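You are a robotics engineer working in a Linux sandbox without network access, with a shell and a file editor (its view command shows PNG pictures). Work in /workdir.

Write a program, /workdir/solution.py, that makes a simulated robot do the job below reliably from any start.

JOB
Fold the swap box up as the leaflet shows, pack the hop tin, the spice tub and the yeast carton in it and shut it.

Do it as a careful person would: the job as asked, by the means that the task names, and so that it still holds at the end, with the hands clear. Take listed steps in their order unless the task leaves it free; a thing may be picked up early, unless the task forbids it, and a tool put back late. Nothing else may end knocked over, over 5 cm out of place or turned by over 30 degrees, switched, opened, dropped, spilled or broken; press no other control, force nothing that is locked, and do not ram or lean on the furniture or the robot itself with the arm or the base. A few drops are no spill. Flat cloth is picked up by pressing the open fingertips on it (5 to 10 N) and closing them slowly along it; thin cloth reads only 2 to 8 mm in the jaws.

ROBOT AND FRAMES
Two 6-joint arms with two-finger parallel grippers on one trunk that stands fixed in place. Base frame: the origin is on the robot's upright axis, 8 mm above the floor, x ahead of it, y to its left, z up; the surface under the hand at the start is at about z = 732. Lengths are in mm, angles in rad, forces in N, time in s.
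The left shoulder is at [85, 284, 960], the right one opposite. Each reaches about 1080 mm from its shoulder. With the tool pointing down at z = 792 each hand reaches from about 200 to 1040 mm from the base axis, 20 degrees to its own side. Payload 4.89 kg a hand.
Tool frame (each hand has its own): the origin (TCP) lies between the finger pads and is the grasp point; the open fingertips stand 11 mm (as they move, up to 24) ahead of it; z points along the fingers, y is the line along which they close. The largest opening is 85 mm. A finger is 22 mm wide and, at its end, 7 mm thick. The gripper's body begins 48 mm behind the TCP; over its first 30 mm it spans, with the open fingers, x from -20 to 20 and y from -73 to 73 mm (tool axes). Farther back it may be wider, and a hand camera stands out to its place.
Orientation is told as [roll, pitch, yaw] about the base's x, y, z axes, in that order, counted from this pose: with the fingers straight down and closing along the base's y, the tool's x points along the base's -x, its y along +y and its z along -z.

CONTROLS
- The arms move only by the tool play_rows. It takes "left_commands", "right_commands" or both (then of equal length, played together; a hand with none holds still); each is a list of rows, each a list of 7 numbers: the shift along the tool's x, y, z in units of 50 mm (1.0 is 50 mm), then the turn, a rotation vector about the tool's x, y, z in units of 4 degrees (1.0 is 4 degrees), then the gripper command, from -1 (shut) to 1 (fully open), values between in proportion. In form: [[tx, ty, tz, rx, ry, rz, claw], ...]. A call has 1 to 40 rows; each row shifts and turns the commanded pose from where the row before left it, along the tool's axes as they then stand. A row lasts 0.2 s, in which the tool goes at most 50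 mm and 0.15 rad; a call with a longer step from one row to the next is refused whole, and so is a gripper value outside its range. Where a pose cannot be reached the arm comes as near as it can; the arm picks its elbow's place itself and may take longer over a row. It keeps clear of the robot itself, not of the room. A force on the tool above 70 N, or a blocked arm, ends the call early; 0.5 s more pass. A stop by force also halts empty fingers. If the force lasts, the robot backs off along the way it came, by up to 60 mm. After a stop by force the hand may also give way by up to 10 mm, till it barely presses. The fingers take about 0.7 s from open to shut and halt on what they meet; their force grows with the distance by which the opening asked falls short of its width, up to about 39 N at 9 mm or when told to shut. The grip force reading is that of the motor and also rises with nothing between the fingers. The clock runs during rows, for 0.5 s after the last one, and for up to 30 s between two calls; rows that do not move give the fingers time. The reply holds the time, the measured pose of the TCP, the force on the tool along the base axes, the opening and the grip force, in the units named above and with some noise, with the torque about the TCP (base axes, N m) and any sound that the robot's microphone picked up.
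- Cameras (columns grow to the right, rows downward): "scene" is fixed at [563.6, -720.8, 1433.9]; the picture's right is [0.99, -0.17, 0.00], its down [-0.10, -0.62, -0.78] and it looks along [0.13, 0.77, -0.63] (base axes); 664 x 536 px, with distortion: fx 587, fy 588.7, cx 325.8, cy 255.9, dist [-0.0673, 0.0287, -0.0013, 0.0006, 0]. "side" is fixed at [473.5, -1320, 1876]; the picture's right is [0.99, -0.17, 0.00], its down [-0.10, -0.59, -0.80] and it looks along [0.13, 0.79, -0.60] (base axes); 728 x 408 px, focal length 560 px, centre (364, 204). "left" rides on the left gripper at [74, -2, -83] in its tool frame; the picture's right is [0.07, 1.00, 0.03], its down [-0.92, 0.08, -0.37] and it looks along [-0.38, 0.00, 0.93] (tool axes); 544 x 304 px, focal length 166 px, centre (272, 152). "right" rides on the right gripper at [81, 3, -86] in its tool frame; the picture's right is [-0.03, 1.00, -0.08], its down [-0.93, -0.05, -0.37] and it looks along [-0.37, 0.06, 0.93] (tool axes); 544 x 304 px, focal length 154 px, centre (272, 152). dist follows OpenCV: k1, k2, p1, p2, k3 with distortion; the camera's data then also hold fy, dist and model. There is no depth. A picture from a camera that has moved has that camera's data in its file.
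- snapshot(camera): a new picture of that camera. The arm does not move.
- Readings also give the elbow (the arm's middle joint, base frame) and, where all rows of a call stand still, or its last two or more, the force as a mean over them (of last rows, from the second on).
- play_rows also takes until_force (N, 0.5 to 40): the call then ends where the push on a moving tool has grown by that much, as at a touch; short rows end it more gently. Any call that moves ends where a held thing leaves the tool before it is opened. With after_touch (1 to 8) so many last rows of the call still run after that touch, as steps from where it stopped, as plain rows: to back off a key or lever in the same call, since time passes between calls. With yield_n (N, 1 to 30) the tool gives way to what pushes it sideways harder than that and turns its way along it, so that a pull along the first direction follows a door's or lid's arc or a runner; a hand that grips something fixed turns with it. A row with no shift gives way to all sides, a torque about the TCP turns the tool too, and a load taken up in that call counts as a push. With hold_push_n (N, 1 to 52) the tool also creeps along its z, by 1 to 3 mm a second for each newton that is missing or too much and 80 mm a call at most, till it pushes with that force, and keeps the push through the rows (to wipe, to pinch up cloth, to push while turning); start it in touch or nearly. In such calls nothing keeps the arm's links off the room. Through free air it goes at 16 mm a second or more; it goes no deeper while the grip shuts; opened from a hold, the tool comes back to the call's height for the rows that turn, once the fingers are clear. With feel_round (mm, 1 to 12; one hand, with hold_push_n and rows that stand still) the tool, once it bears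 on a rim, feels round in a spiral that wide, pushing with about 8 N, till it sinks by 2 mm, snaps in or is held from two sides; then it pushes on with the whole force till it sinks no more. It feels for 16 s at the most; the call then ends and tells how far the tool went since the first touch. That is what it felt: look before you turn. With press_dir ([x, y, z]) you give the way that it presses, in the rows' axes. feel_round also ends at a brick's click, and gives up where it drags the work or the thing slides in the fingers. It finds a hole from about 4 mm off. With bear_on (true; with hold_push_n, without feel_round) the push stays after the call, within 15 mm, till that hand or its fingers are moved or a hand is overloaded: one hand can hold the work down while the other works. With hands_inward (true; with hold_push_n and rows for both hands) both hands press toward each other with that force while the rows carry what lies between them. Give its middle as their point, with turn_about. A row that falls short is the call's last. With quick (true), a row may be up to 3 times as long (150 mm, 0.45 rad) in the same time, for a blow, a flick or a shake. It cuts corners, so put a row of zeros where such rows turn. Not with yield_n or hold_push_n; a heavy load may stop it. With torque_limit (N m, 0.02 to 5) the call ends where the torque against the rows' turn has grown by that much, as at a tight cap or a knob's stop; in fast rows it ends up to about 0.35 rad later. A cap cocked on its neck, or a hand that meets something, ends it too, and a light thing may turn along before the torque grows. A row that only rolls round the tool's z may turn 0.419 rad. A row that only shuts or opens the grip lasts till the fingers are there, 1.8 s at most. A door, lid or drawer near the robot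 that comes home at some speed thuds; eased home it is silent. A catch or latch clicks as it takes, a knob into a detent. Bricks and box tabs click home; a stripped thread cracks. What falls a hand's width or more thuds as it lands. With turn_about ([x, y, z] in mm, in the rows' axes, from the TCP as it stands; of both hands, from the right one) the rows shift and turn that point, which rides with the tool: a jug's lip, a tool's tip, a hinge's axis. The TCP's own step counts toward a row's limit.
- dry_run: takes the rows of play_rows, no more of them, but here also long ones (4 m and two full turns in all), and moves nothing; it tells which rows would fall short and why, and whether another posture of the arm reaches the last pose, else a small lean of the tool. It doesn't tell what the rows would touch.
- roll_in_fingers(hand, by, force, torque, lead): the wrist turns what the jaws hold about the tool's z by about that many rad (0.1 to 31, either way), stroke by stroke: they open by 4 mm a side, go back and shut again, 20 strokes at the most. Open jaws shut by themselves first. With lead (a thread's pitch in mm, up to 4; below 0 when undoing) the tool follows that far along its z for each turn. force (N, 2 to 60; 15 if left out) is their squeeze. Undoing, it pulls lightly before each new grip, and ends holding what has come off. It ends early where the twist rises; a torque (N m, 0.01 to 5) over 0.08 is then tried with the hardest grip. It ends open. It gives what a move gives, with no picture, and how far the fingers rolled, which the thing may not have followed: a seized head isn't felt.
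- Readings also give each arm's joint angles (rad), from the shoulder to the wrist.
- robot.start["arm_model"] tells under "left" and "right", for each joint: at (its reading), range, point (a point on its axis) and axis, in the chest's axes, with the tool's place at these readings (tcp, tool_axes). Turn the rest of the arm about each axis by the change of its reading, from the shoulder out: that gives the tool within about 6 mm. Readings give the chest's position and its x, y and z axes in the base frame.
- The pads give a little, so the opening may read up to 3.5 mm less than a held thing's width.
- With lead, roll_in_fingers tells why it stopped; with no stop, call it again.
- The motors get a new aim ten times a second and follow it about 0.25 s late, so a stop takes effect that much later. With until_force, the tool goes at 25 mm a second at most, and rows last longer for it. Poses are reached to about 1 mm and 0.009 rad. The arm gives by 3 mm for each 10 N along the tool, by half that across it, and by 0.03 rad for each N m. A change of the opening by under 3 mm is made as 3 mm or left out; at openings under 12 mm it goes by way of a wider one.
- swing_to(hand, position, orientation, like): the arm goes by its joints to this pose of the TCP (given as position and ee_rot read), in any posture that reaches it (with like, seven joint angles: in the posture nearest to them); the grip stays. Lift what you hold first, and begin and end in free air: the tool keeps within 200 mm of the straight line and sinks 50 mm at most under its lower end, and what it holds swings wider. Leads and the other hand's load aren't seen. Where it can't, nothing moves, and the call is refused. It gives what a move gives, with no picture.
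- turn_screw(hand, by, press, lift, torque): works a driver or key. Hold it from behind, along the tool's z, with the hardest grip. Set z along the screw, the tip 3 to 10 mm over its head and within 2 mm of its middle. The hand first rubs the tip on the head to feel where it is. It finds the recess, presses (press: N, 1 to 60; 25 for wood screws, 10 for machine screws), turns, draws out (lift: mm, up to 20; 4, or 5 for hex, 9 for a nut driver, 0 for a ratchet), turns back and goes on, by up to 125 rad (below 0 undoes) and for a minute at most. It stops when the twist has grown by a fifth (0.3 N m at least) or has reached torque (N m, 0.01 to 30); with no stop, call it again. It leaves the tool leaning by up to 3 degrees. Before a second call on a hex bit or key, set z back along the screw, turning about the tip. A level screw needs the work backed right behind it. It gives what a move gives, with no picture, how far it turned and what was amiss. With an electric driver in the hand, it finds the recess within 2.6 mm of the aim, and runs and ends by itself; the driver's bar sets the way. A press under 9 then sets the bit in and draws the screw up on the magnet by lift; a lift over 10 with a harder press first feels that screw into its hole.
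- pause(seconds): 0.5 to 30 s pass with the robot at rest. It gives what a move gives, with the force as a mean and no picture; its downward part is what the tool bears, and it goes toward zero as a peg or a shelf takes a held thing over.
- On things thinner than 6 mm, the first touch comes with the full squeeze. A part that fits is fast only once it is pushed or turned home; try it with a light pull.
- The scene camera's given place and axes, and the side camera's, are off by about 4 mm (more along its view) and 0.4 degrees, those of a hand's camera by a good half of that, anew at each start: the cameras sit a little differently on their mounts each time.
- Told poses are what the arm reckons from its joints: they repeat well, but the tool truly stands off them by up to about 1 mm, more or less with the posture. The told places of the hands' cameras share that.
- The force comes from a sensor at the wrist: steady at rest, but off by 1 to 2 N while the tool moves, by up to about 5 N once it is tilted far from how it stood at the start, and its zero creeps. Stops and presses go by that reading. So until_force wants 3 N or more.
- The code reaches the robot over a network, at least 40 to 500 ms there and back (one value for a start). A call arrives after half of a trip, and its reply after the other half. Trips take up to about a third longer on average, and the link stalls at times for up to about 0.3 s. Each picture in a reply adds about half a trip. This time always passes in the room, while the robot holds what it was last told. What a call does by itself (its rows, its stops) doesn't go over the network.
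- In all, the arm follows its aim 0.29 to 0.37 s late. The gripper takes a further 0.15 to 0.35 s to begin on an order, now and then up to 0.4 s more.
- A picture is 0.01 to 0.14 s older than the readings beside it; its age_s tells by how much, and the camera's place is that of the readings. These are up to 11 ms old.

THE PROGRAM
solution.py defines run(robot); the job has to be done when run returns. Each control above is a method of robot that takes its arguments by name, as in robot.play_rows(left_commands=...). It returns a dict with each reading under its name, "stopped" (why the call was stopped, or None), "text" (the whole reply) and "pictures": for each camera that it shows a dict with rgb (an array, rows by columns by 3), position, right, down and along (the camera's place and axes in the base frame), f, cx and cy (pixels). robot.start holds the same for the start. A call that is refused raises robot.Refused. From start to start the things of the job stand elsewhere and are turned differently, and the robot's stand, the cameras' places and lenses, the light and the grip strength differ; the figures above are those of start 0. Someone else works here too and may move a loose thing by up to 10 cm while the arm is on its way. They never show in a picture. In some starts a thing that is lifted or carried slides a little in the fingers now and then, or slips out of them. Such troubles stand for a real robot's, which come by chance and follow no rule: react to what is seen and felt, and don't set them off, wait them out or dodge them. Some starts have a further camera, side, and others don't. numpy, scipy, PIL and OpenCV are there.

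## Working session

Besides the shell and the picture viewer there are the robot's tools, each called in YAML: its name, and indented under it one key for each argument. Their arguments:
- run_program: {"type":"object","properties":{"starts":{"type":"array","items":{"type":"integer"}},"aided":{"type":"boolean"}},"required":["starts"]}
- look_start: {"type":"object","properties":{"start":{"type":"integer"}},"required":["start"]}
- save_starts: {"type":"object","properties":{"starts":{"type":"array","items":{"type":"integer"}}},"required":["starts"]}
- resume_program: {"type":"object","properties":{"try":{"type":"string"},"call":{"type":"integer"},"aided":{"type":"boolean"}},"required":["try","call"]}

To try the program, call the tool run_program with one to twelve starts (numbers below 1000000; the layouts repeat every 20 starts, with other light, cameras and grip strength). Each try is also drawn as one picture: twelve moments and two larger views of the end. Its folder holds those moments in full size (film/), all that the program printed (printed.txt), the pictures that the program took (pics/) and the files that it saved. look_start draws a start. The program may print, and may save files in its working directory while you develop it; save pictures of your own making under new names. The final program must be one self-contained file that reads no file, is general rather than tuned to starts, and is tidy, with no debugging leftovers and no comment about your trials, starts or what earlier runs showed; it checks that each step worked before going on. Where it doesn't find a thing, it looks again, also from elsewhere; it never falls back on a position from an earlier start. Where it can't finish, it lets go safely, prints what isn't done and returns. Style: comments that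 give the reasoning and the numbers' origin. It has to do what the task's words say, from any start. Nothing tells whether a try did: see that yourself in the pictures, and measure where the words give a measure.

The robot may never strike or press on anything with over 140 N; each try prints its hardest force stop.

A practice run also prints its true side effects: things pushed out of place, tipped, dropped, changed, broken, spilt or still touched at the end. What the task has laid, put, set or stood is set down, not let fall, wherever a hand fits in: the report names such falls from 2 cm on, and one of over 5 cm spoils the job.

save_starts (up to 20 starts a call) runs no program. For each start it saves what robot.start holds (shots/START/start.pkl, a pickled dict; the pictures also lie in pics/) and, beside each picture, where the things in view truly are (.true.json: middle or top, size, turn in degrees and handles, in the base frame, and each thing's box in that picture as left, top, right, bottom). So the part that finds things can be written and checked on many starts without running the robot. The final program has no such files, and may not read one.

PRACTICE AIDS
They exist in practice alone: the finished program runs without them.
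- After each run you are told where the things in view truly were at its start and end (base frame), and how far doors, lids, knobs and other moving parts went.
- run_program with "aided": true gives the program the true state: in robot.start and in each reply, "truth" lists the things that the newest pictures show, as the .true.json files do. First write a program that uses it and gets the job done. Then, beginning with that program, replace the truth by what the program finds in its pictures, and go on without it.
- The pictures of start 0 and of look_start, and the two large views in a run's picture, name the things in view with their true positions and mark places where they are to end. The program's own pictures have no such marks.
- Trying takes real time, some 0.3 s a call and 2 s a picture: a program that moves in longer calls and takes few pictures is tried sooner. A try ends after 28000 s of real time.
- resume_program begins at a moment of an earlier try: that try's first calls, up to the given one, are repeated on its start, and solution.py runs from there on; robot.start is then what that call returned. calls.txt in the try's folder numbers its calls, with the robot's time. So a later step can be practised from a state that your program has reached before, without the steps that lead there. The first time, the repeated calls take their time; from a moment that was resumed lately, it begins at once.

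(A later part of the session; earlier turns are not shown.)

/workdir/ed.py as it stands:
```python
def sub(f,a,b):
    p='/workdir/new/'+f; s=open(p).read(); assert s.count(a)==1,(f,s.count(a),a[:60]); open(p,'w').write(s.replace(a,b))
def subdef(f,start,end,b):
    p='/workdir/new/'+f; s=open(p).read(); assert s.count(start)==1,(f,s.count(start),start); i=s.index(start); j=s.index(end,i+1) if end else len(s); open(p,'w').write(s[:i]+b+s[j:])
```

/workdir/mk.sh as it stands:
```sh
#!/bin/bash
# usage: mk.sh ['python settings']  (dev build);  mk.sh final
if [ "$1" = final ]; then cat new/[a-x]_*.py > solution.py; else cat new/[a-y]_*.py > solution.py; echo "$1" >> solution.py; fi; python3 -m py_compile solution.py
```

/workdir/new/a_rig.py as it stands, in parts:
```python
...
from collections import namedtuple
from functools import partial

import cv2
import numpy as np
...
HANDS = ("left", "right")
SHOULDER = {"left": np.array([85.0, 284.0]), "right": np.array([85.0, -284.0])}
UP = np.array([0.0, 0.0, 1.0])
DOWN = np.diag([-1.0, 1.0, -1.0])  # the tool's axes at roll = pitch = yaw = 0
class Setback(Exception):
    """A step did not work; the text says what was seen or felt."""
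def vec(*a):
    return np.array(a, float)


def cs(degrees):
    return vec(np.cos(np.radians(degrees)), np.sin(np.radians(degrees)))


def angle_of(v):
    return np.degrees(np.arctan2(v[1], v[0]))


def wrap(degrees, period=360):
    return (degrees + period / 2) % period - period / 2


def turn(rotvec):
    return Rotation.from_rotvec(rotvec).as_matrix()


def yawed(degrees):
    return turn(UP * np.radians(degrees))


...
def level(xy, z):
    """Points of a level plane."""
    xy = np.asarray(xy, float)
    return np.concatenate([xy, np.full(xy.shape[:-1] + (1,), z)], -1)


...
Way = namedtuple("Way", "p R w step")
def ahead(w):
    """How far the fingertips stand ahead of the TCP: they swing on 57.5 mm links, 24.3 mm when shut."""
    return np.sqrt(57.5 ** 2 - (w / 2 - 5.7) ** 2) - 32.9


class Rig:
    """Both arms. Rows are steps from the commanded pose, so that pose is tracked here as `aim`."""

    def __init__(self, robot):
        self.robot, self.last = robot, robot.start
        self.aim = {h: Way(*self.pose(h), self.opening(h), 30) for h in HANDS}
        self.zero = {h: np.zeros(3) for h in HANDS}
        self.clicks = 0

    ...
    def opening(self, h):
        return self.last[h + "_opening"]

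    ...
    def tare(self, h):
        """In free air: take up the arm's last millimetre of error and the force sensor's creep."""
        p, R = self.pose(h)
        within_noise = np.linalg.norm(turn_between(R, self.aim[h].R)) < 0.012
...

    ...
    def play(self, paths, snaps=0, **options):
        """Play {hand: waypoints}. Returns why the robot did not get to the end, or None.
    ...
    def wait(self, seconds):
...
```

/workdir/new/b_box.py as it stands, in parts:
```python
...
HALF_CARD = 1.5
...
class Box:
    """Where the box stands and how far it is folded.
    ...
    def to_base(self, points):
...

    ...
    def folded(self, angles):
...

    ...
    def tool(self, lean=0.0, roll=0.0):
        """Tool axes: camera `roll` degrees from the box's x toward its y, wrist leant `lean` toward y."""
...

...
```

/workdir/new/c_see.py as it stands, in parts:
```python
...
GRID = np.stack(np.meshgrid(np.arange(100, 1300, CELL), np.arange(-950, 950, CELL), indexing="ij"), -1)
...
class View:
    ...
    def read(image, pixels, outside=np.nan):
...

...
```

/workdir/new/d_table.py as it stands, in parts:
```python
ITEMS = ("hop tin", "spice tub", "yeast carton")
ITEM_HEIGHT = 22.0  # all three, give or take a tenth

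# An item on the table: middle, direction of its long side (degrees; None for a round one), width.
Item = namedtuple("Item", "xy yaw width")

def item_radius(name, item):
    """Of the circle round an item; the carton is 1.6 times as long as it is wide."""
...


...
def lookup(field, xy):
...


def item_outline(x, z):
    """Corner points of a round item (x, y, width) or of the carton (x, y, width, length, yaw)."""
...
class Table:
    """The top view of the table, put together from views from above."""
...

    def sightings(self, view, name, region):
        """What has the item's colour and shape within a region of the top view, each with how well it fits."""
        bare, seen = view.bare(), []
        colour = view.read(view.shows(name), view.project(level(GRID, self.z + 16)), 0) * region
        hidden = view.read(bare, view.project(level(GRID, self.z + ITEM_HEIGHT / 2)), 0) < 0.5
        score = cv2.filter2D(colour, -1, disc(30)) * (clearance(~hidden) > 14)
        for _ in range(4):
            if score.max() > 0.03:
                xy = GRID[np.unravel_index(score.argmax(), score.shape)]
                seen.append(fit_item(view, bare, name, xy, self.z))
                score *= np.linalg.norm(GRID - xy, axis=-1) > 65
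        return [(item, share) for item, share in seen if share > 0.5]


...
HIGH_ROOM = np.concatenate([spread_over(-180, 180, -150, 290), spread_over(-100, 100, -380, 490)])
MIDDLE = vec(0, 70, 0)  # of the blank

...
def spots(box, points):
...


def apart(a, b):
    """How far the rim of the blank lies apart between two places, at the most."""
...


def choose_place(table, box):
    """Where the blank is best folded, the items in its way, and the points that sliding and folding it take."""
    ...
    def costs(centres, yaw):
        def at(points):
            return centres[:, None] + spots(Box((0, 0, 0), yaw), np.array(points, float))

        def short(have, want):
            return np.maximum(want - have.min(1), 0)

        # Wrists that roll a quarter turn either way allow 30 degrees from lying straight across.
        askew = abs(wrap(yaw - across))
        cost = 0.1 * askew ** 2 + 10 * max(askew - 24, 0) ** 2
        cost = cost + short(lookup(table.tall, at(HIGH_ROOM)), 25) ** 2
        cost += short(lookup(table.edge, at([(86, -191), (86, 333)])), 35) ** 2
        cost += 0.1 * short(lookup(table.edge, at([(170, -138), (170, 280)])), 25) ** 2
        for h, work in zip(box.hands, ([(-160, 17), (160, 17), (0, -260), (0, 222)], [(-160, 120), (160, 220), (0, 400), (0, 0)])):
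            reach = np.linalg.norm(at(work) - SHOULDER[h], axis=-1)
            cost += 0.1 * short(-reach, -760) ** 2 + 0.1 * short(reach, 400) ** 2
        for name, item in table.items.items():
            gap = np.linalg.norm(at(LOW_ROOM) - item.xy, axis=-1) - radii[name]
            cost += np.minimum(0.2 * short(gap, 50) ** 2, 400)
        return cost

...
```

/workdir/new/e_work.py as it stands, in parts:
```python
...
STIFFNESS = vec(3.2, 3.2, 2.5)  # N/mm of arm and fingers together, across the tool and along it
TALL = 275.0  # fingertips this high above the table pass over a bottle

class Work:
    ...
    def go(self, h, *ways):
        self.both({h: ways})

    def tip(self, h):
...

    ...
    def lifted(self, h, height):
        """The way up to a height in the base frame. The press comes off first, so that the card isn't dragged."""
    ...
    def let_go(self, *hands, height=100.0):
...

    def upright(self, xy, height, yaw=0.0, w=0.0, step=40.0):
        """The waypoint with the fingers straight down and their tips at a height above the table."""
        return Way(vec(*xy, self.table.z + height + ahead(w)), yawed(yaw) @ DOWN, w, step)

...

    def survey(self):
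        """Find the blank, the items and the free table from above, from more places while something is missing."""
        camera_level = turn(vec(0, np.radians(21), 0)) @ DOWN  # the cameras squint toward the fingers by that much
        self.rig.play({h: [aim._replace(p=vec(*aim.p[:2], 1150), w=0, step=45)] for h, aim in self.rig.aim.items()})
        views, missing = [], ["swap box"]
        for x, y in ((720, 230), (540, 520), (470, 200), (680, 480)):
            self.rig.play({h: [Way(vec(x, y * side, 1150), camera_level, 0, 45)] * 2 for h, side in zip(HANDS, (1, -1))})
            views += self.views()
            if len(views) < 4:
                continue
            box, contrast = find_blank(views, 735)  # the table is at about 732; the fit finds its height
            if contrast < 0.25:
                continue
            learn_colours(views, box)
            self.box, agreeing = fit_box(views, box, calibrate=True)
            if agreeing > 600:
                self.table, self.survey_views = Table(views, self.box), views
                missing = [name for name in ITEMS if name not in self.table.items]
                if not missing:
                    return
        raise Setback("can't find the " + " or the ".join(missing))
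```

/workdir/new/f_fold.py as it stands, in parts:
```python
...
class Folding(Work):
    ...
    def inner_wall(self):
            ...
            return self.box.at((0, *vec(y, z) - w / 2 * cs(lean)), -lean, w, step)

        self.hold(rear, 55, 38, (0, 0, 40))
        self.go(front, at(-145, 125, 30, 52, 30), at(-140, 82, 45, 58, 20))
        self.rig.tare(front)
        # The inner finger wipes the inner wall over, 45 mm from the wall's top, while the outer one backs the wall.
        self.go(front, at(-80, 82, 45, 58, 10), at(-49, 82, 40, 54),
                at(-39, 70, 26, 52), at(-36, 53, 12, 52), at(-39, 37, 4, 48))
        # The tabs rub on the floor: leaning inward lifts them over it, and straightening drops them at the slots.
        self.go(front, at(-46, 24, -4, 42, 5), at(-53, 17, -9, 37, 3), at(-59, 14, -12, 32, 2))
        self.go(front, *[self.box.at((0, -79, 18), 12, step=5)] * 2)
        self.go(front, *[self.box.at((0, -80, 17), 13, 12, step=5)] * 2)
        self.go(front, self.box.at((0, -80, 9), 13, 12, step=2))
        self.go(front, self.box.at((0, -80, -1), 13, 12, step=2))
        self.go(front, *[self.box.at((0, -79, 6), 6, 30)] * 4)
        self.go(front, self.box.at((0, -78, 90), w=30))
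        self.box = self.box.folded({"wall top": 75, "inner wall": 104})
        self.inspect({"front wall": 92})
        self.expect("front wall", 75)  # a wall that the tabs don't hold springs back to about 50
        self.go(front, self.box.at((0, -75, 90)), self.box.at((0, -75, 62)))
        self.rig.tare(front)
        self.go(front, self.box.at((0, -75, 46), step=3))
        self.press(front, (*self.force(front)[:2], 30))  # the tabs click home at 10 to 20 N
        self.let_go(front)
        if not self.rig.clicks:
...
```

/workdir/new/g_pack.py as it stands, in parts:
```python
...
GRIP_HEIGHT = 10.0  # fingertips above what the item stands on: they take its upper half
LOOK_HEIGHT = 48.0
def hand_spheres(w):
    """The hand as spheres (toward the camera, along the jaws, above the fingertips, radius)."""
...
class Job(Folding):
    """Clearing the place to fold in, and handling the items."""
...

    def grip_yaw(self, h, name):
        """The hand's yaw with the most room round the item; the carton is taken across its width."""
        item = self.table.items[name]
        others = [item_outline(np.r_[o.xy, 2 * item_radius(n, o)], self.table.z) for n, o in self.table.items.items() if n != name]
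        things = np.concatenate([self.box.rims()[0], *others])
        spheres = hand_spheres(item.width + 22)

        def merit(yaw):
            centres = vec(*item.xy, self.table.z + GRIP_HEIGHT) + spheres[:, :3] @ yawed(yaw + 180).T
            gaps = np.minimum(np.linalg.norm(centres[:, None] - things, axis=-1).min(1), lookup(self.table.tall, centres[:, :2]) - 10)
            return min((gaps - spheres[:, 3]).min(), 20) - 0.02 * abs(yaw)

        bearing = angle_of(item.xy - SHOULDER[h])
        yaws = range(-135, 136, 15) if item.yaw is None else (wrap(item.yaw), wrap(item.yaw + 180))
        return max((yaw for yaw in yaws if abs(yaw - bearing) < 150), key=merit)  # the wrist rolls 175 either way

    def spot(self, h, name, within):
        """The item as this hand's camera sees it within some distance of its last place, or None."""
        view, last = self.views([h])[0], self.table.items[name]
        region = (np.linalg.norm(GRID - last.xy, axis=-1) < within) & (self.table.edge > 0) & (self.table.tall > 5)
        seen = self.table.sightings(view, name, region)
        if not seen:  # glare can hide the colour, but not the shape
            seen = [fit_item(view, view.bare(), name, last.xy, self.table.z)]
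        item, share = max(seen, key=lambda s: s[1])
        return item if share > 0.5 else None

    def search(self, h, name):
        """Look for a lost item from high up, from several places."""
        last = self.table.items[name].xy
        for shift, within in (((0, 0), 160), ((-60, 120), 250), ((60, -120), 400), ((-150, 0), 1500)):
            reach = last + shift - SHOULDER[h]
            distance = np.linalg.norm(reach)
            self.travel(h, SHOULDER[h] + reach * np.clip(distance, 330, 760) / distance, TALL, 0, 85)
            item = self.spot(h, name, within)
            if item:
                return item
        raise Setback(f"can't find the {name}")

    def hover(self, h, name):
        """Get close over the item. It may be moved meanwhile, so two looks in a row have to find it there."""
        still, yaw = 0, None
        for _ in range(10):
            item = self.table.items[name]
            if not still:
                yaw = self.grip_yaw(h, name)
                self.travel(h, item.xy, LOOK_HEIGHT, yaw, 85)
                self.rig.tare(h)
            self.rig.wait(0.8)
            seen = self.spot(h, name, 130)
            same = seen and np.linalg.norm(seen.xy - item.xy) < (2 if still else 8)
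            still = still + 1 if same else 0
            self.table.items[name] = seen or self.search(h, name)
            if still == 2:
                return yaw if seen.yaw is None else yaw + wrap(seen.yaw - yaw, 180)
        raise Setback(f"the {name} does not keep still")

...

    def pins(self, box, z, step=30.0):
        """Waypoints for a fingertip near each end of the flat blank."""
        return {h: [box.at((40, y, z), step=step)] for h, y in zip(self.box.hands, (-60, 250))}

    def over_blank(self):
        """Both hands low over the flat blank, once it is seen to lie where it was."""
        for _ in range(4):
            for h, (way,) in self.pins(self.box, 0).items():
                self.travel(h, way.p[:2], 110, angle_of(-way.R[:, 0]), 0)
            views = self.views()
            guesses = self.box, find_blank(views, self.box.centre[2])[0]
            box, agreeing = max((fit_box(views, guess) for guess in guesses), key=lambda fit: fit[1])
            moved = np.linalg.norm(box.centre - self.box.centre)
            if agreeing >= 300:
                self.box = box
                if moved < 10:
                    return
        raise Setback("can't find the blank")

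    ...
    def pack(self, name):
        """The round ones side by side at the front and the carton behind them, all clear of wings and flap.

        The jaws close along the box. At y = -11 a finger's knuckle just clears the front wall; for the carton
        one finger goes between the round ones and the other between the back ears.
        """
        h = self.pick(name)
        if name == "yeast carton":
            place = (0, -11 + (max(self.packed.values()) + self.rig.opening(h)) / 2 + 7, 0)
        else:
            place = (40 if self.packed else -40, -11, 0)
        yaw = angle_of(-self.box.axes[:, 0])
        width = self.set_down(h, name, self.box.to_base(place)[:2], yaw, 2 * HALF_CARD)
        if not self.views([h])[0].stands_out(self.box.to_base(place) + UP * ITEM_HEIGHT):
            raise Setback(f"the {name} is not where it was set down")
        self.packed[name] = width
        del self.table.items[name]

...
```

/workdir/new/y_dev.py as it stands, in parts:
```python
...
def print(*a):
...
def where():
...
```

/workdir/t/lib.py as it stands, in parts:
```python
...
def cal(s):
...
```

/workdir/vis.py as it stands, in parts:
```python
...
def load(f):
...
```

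```bash
cd /workdir
cat > /tmp/e.py <<'EOF'
exec(open('/workdir/ed.py').read())
sub('a_rig.py','''SHOULDER = {"left": np.array([85.0, 284.0]), "right": np.array([85.0, -284.0])}
''','''SHOULDER = {"left": np.array([60.0, 420.0]), "right": np.array([60.0, -420.0])}  # the arms' upright first axes
''')
sub('a_rig.py','''class Rig:''','''def pointing_down(yaw=0.0, tilt=0.0):
    """Tool axes with the jaws closing level and the wrist leant `tilt` away from the camera's side."""
    return yawed(yaw) @ turn(vec(0, np.radians(tilt), 0)) @ DOWN


def yaw_of(R):
    return wrap(angle_of(R[:, 1]) - 90)


# How an arm stands: its bearing, the distance from shoulder to wrist (817 mm when straight), and the
# middles of spheres that cover the lower end of the forearm.
Posture = namedtuple("Posture", "bearing stretch forearm")
FOREARM = 62.0  # the spheres' radius


def posture(h, tcp, R):
    """For one TCP or many; the lengths are the arm model's. The forearm ends 127 mm to the outer side of the hand."""
    side, wrist = np.sign(SHOULDER[h][1]), tcp - 242 * R[:, 2]
    x, y, _ = (wrist - (*SHOULDER[h], 0)).T
    bearing = angle_of((x, y)) + side * np.degrees(np.arcsin(134 / np.hypot(x, y).clip(134)))
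    forward = level(cs(bearing).T, 0)
    outward = side * np.cross(UP, forward)
    link = side * np.cross(R[:, 2], outward)
    wrist = wrist - 100 * link / np.linalg.norm(link, axis=-1, keepdims=True)
    span = wrist - (*SHOULDER[h], 960)
    forearm = [wrist + a * outward - b * (forward - UP / 4) for a, b in ((70, 0), (135, 0), (127, 70), (127, 140))]
    return Posture(bearing, np.hypot((span * forward).sum(-1), span[..., 2]), np.stack(forearm, -2))


class Rig:''')
sub('d_table.py','''    def sightings''','''    def arm_room(self, h, tcp, R):
        """The forearm's distance from what stands on the table, all of it taken to be as tall as a bottle."""
        forearm = posture(h, tcp, R).forearm
        aside, above = lookup(self.tall, forearm[..., :2]), forearm[..., 2] - self.z - BOTTLE
        return np.where(above > 0, np.hypot(aside.clip(0), above), aside).min(-1) - FOREARM

    def sightings''')
sub('d_table.py','''
# An item on''','''BOTTLE = 235.0  # height of the tallest things to expect on the table

# An item on''')
sub('d_table.py','''MIDDLE = vec''','''# The outermost poses of the front and of the rear hand: fingertips and lean.
OUTERMOST = ([((160, 17, 0), 0), ((-160, 17, 0), 0), ((0, -210, 0), 0), ((0, -185, 20), -30), ((0, -160, 62), -45),
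              ((0, -15, 0), -38), ((0, 222, 0), -38)],
             [((140, 120, 18), 0), ((-140, 120, 18), 0), ((143, 245, 0), 0), ((0, 350, 0), 0), ((0, 345, 10), 32),
              ((0, 15, 0), 38), ((0, 55, 0), 38)])
MIDDLE = vec''')
subdef('d_table.py','''        for h, work in zip''','''        for name, item in table.items.items():
            gap''','''        for h, poses in zip(box.hands, OUTERMOST):
            for way in (Box((0, 0, 0), yaw).at(*pose) for pose in poses):
                tcp = level(centres, table.z) + way.p
                stretch = posture(h, tcp, way.R).stretch
                cost += 0.1 * (stretch - stretch.clip(260, 740)) ** 2
                cost += 0.5 * np.maximum(15 - table.arm_room(h, tcp, way.R), 0) ** 2
''')
subdef('e_work.py','    def upright','    def survey','''    def over(self, xy, height, R, w, step=40.0):
        """The waypoint with the fingertips at a height above the table."""
        return Way(vec(*xy, self.table.z + height) - R[:, 2] * ahead(w), R, w, step)

    def travel(self, h, xy, height, R, w, step=40.0):
        """Up, across and down, no higher than the box and the tall things near the way call for."""
        start, aim = self.rig.tip(h), self.rig.aim[h]
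        line = np.linspace(start[:2], xy, 30)
        rims = self.box.rims()[0]
        near = np.linalg.norm(rims[:, None, :2] - line, axis=-1).min(1) < 80
        clear = max(height, rims[near, 2].max(initial=0) - self.table.z + 35)
        if self.table.arm_room(h, level(line, self.table.z + clear), R).min() < 40:
            clear = max(clear, 110)  # the forearm's underside is 180 mm above the fingertips
        if lookup(self.table.tall, line).min() < 110:  # the camera stands out by 100 mm
            clear = max(clear, ALOFT)
        # The yaw changes by way of its mean, since the wrist can't roll through the half turn.
        halfway = yawed((yaw_of(aim.R) - yaw_of(R)) / 2) @ R
        middle = self.over(line.mean(0), (max(clear, start[2] - self.table.z) + clear) / 2, halfway, w, step)
        stopped = self.rig.play({h: [self.lifted(h, self.table.z + clear)[-1], middle, self.over(xy, clear, R, w, step)]})
        if stopped not in (None, "out of reach"):  # far out, the arm reaches only on the way down
            raise Setback(stopped)
        self.go(h, *[self.over(xy, height, R, w, 30)] * 2)

    def park(self, h):
        self.travel(h, SHOULDER[h] + (410, 0), ALOFT + 20, DOWN, self.rig.aim[h].w)

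''')
sub('e_work.py','TALL = 275.0  # fingertips this high above the table pass over a bottle','ALOFT = BOTTLE + 40  # fingertips this high above the table pass over everything')
sub('e_work.py','turn(vec(0, np.radians(21), 0)) @ DOWN','pointing_down(tilt=21)')
subdef('g_pack.py','    def grip_yaw','    def spot','''    def best_grip(self, name):
        """The hand and the tool axes that leave hand and forearm the most room; the carton is taken across its width."""
        item = self.table.items[name]
        others = [item_outline(np.r_[o.xy, 2 * item_radius(n, o)], self.table.z) for n, o in self.table.items.items() if n != name]
        things = np.concatenate([self.box.rims()[0], *others])
        spheres = hand_spheres(item.width + 22)

        def merit(h, yaw, tilt):
            way = self.over(item.xy, GRIP_HEIGHT, pointing_down(yaw, tilt), item.width)
            centres = vec(*item.xy, self.table.z + GRIP_HEIGHT) + spheres[:, :3] * (1, 1, -1) @ way.R.T
            gaps = np.minimum(np.linalg.norm(centres[:, None] - things, axis=-1).min(1), lookup(self.table.tall, centres[:, :2]) - 10)
            room = min((gaps - spheres[:, 3]).min(), 20) + min(self.table.arm_room(h, way.p, way.R), 10)
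            arm = posture(h, way.p + UP * LOOK_HEIGHT, way.R)
            strain = max(arm.stretch - 795, 0) + max(200 - arm.stretch, 0) + max(abs(yaw - arm.bearing) - 160, 0)
            return room - 10 * strain - 0.02 * (abs(yaw) + arm.stretch) - 0.3 * tilt  # the wrist rolls 175 either way

        yaws = range(-150, 151, 15) if item.yaw is None else (wrap(item.yaw), wrap(item.yaw + 180))
        h, yaw, tilt = max(product(HANDS, yaws, (0, 13, 25)), key=lambda grip: merit(*grip))
        return h, pointing_down(yaw, tilt)

''')
sub('a_rig.py','from functools import partial\n','from functools import partial\nfrom itertools import product\n')
sub('g_pack.py','np.clip(distance, 330, 760) / distance, TALL, 0, 85)','np.clip(distance, 330, 800) / distance, ALOFT, DOWN, 85)')
subdef('g_pack.py','    def hover','    def pins','''    def hover(self, name):
        """Get a hand close over the item. It may be moved meanwhile, so two looks in a row have to find it there."""
        still = 0
        for _ in range(10):
            item = self.table.items[name]
            if not still:
                h, R = self.best_grip(name)
                self.park(HANDS[h == "left"])
                self.travel(h, item.xy, LOOK_HEIGHT, R, 85)
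                self.rig.tare(h)
            self.rig.wait(0.8)
            seen = self.spot(h, name, 130)
            same = seen and np.linalg.norm(seen.xy - item.xy) < (2 if still else 8)
            still = still + 1 if same else 0
            self.table.items[name] = seen or self.search(h, name)
            if still == 2:
                return h, R if seen.yaw is None else yawed(wrap(seen.yaw - yaw_of(R), 180)) @ R
        raise Setback(f"the {name} does not keep still")

    def holding(self, h):
        return self.rig.opening(h) > max(self.rig.aim[h].w + 0.7, 5) and self.rig.last[h + "_grip_force"] > 6

    def pick(self, name):
        """Take the item up. Returns the hand that has it."""
        h, R = self.hover(name)
        item = self.table.items[name]
        at = partial(self.over, item.xy, R=R)
        wide = min(item.width + 22, 85)
        self.go(h, *[at(ITEM_HEIGHT + 12, w=wide, step=10)] * 3)
        if self.rig.play({h: [at(GRIP_HEIGHT + 2, w=wide, step=5)]}, until_force=6):
            raise Setback(f"the hand was stopped on its way down to the {name}")
        # The jaws close in steps and stop at the first firm hold, which spares the carton.
        for w in np.arange(item.width + 1, item.width - 13, -3.2):
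            self.go(h, *[at(GRIP_HEIGHT, w=w, step=5)] * 3)
            if self.holding(h):
                self.go(h, at(GRIP_HEIGHT + 30, w=w, step=8))
                break
        if not self.holding(h):
            raise Setback(f"the {name} is not in the fingers")
        return h

    def set_down(self, h, name, xy, yaw, floor):
        """Carry the item to xy and lower it till it stands on what lies `floor` above the table. Returns its width."""
        _, R, w, _ = self.rig.aim[h]
        R = yawed(yaw - yaw_of(R)) @ R
        try:
            self.travel(h, xy, floor + GRIP_HEIGHT + 30, R, w, 25)
            if not self.holding(h):
                raise Setback(f"the {name} slipped out of the fingers")
        finally:
            self.table.items[name] = self.table.items[name]._replace(xy=self.rig.tip(h)[:2])
        width = self.rig.opening(h)
        self.rig.play({h: [self.over(xy, floor + GRIP_HEIGHT - 5, R, w, 4)]}, until_force=4)
        self.go(h, *[self.rig.aim[h]._replace(w=width + 8)] * 3)
        self.let_go(h, height=80)
        item = self.table.items[name]
        self.table.items[name] = Item(vec(*xy), None if item.yaw is None else yaw, item.width)
        return width

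    def set_aside(self, name, taken):
        """Move an item to the nearest free place that is off the points taken and in easy reach."""
        h = self.pick(name)
        places = GRID[::3, ::3].reshape(-1, 2)
        places = places[lookup(self.table.edge, places) > 60]
        room = [np.linalg.norm(places[:, None] - taken[::3], axis=-1).min(1) - 95, lookup(self.table.tall, places) - 115]
        room += [np.linalg.norm(places - o.xy, axis=1) - 110 for n, o in self.table.items.items() if n != name]
        tcp, R = level(places, self.table.z + 25), self.rig.aim[h].R
        room += [3 * self.table.arm_room(h, tcp, R) - 45, 220 - abs(posture(h, tcp, R).stretch - 500)]
        cost = 20 * np.maximum(-np.min(room, 0), 0) + np.linalg.norm(places - self.table.items[name].xy, axis=1)
        self.set_down(h, name, places[cost.argmin()], yaw_of(R), 0)

''')
sub('g_pack.py','self.travel(h, way.p[:2], 110, angle_of(-way.R[:, 0]), 0)','self.travel(h, way.p[:2], 110, way.R, 0)')
sub('g_pack.py','''        yaw = angle_of(-self.box.axes[:, 0])
        width = self.set_down(h, name, self.box.to_base(place)[:2], yaw, 2 * HALF_CARD)''','''        width = self.set_down(h, name, self.box.to_base(place)[:2], yaw_of(self.box.tool()), 2 * HALF_CARD)''')
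subdef('f_fold.py','''        # The tabs rub''','''        self.box = self.box.folded({"wall top": 75''','''        # Leaning inward, the jaws bear low on the inner wall, where its tabs rub over the floor.
        self.go(front, at(-46, 24, -4, 42, 5), at(-53, 17, -9, 37, 3), at(-59, 14, -12, 32, 2))
        self.go(front, *[self.box.at((0, -79, 18), 12, step=5)] * 2)
        # With a light grip they then slide down the doubled wall and drag the tabs into their slots.
        self.go(front, *[self.box.at((0, -80, 17), 13, 12, 5)] * 2)
        self.go(front, self.box.at((0, -80, -1), 13, 12, 1.5))
        self.go(front, *[self.box.at((0, -79, 6), 6, 30)] * 4)
        self.go(front, self.box.at((0, -78, 90), w=30))
''')
EOF
python3 /tmp/e.py && cat > t/t7.py <<'EOF'
exec(open('/workdir/t/lib.py').read())
print({str(pickle.load(open(f'/workdir/shots/{s}/start.pkl','rb'))['arm_model']['left']['point'][0]) for s in range(20)})
ims=[]
for s in range(40,60):
    V,box=cal(s); V=[v for v in V if v.tag in('A','B')]
    t=Table(V,box); t0=time.time(); goal,way,taken=choose_place(t,box)
    j=Job.__new__(Job); j.table=t; j.box=goal.folded({'front wall':90,'wall top':90,'inner wall':90,'near side':90,'far side':90,'back wall':33,'near wing':90,'far wing':90,'flap':40,**{f'{a} {b} ear':90 for a in('near','far') for b in('front','back')}})
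    ar=[min(t.arm_room(h,goal.at(*p).p,goal.at(*p).R) for p in P) for h,P in zip(goal.hands,OUTERMOST)]
    st=[posture(h,goal.at(*p).p,goal.at(*p).R).stretch for h,P in zip(goal.hands,OUTERMOST) for p in P]
    out=[s,goal.centre[:2].astype(int),int(wrap(goal.yaw,180)),'mv',int(apart(box,goal)),[w[:3] for w in way],'arm',np.int32(ar),'st',int(min(st)),int(max(st)),'hi',int(lookup(t.tall,spots(goal,HIGH_ROOM)).min()),'edge',int(lookup(t.edge,spots(goal,np.array([(86,-191),(86,333.)]))).min())]
    for n in ITEMS:
        if n in way: continue
        h,R=j.best_grip(n); w=j.over(t.items[n].xy,10,R,50); tilt=np.degrees(np.arccos(-R[2,2])); room=t.arm_room(h,w.p,R)
        if tilt>1 or room<15 or posture(h,w.p,R).stretch>760 or (h=='left')!=(t.items[n].xy[1]>0): out+=['|',n[:3],h[0],int(yaw_of(R)),round(tilt),int(room),int(posture(h,w.p,R).stretch)]
    print(*out)
EOF
python3 t/t7.py
```

```text
{'[60.0, 420.0, 0.0]'}
40 [630  70] 9 mv 232 ['yea'] arm [14 30] st 399 718 hi 18 edge 45
41 [630  50] 15 mv 44 [] arm [ 62 102] st 362 725 hi 25 edge 80
42 [ 610 -140] 3 mv 237 ['spi'] arm [98 46] st 368 700 hi 25 edge 120
43 [560  60] -9 mv 184 [] arm [72 14] st 296 659 hi 40 edge 90 | spi r 0 0 12 330
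44 [580 220] 3 mv 116 [] arm [65 93] st 307 741 hi 25 edge 92
45 [580  20] 15 mv 199 [] arm [115 105] st 255 725 hi 79 edge 98
46 [690  70] 3 mv 106 [] arm [ 85 163] st 440 759 hi 75 edge 80 | yea l -57 13 21 700
47 [ 660 -140] -3 mv 255 ['yea'] arm [91 87] st 422 763 hi 30 edge 65 | hop l -150 25 6 705
48 [610  50] 0 mv 192 [] arm [40 48] st 349 699 hi 29 edge 105
49 [630 -20] 6 mv 163 ['hop'] arm [ 44 156] st 358 744 hi 25 edge 88
50 [ 560 -140] -6 mv 149 [] arm [ 57 140] st 347 686 hi 90 edge 101 | hop r 105 13 33 364
51 [560 -10] -12 mv 126 [] arm [82 96] st 313 658 hi 20 edge 100
52 [630 100] 12 mv 166 ['hop'] arm [ 25 158] st 383 742 hi 25 edge 104
53 [550 230] 15 mv 71 [] arm [ 76 167] st 302 761 hi 58 edge 125
54 [680 -10] -24 mv 158 [] arm [165 100] st 302 807 hi 35 edge 42 | hop r 0 13 14 581
55 [670  40] -9 mv 130 [] arm [158   9] st 376 764 hi 109 edge 75
56 [600 190] 9 mv 261 [] arm [106  82] st 354 758 hi 30 edge 141
57 [560 200] 0 mv 160 [] arm [62 54] st 296 704 hi 20 edge 88 | yea l -29 13 440 203
58 [540  10] -12 mv 126 [] arm [  5 126] st 296 651 hi 33 edge 53
59 [630 -50] 12 mv 84 ['hop'] arm [ 23 123] st 377 751 hi 20 edge 85
```

```bash
cd /workdir && cat > /tmp/e.py <<'EOF'
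exec(open('/workdir/ed.py').read())
sub('d_table.py','cost += 0.1 * (stretch - stretch.clip(260, 740)) ** 2','cost += 0.1 * (stretch - stretch.clip(260, 740)) ** 2 + 3 * np.maximum(stretch - 780, 0) ** 2')
EOF
python3 /tmp/e.py && ./mk.sh
```

```text
(no output)
```

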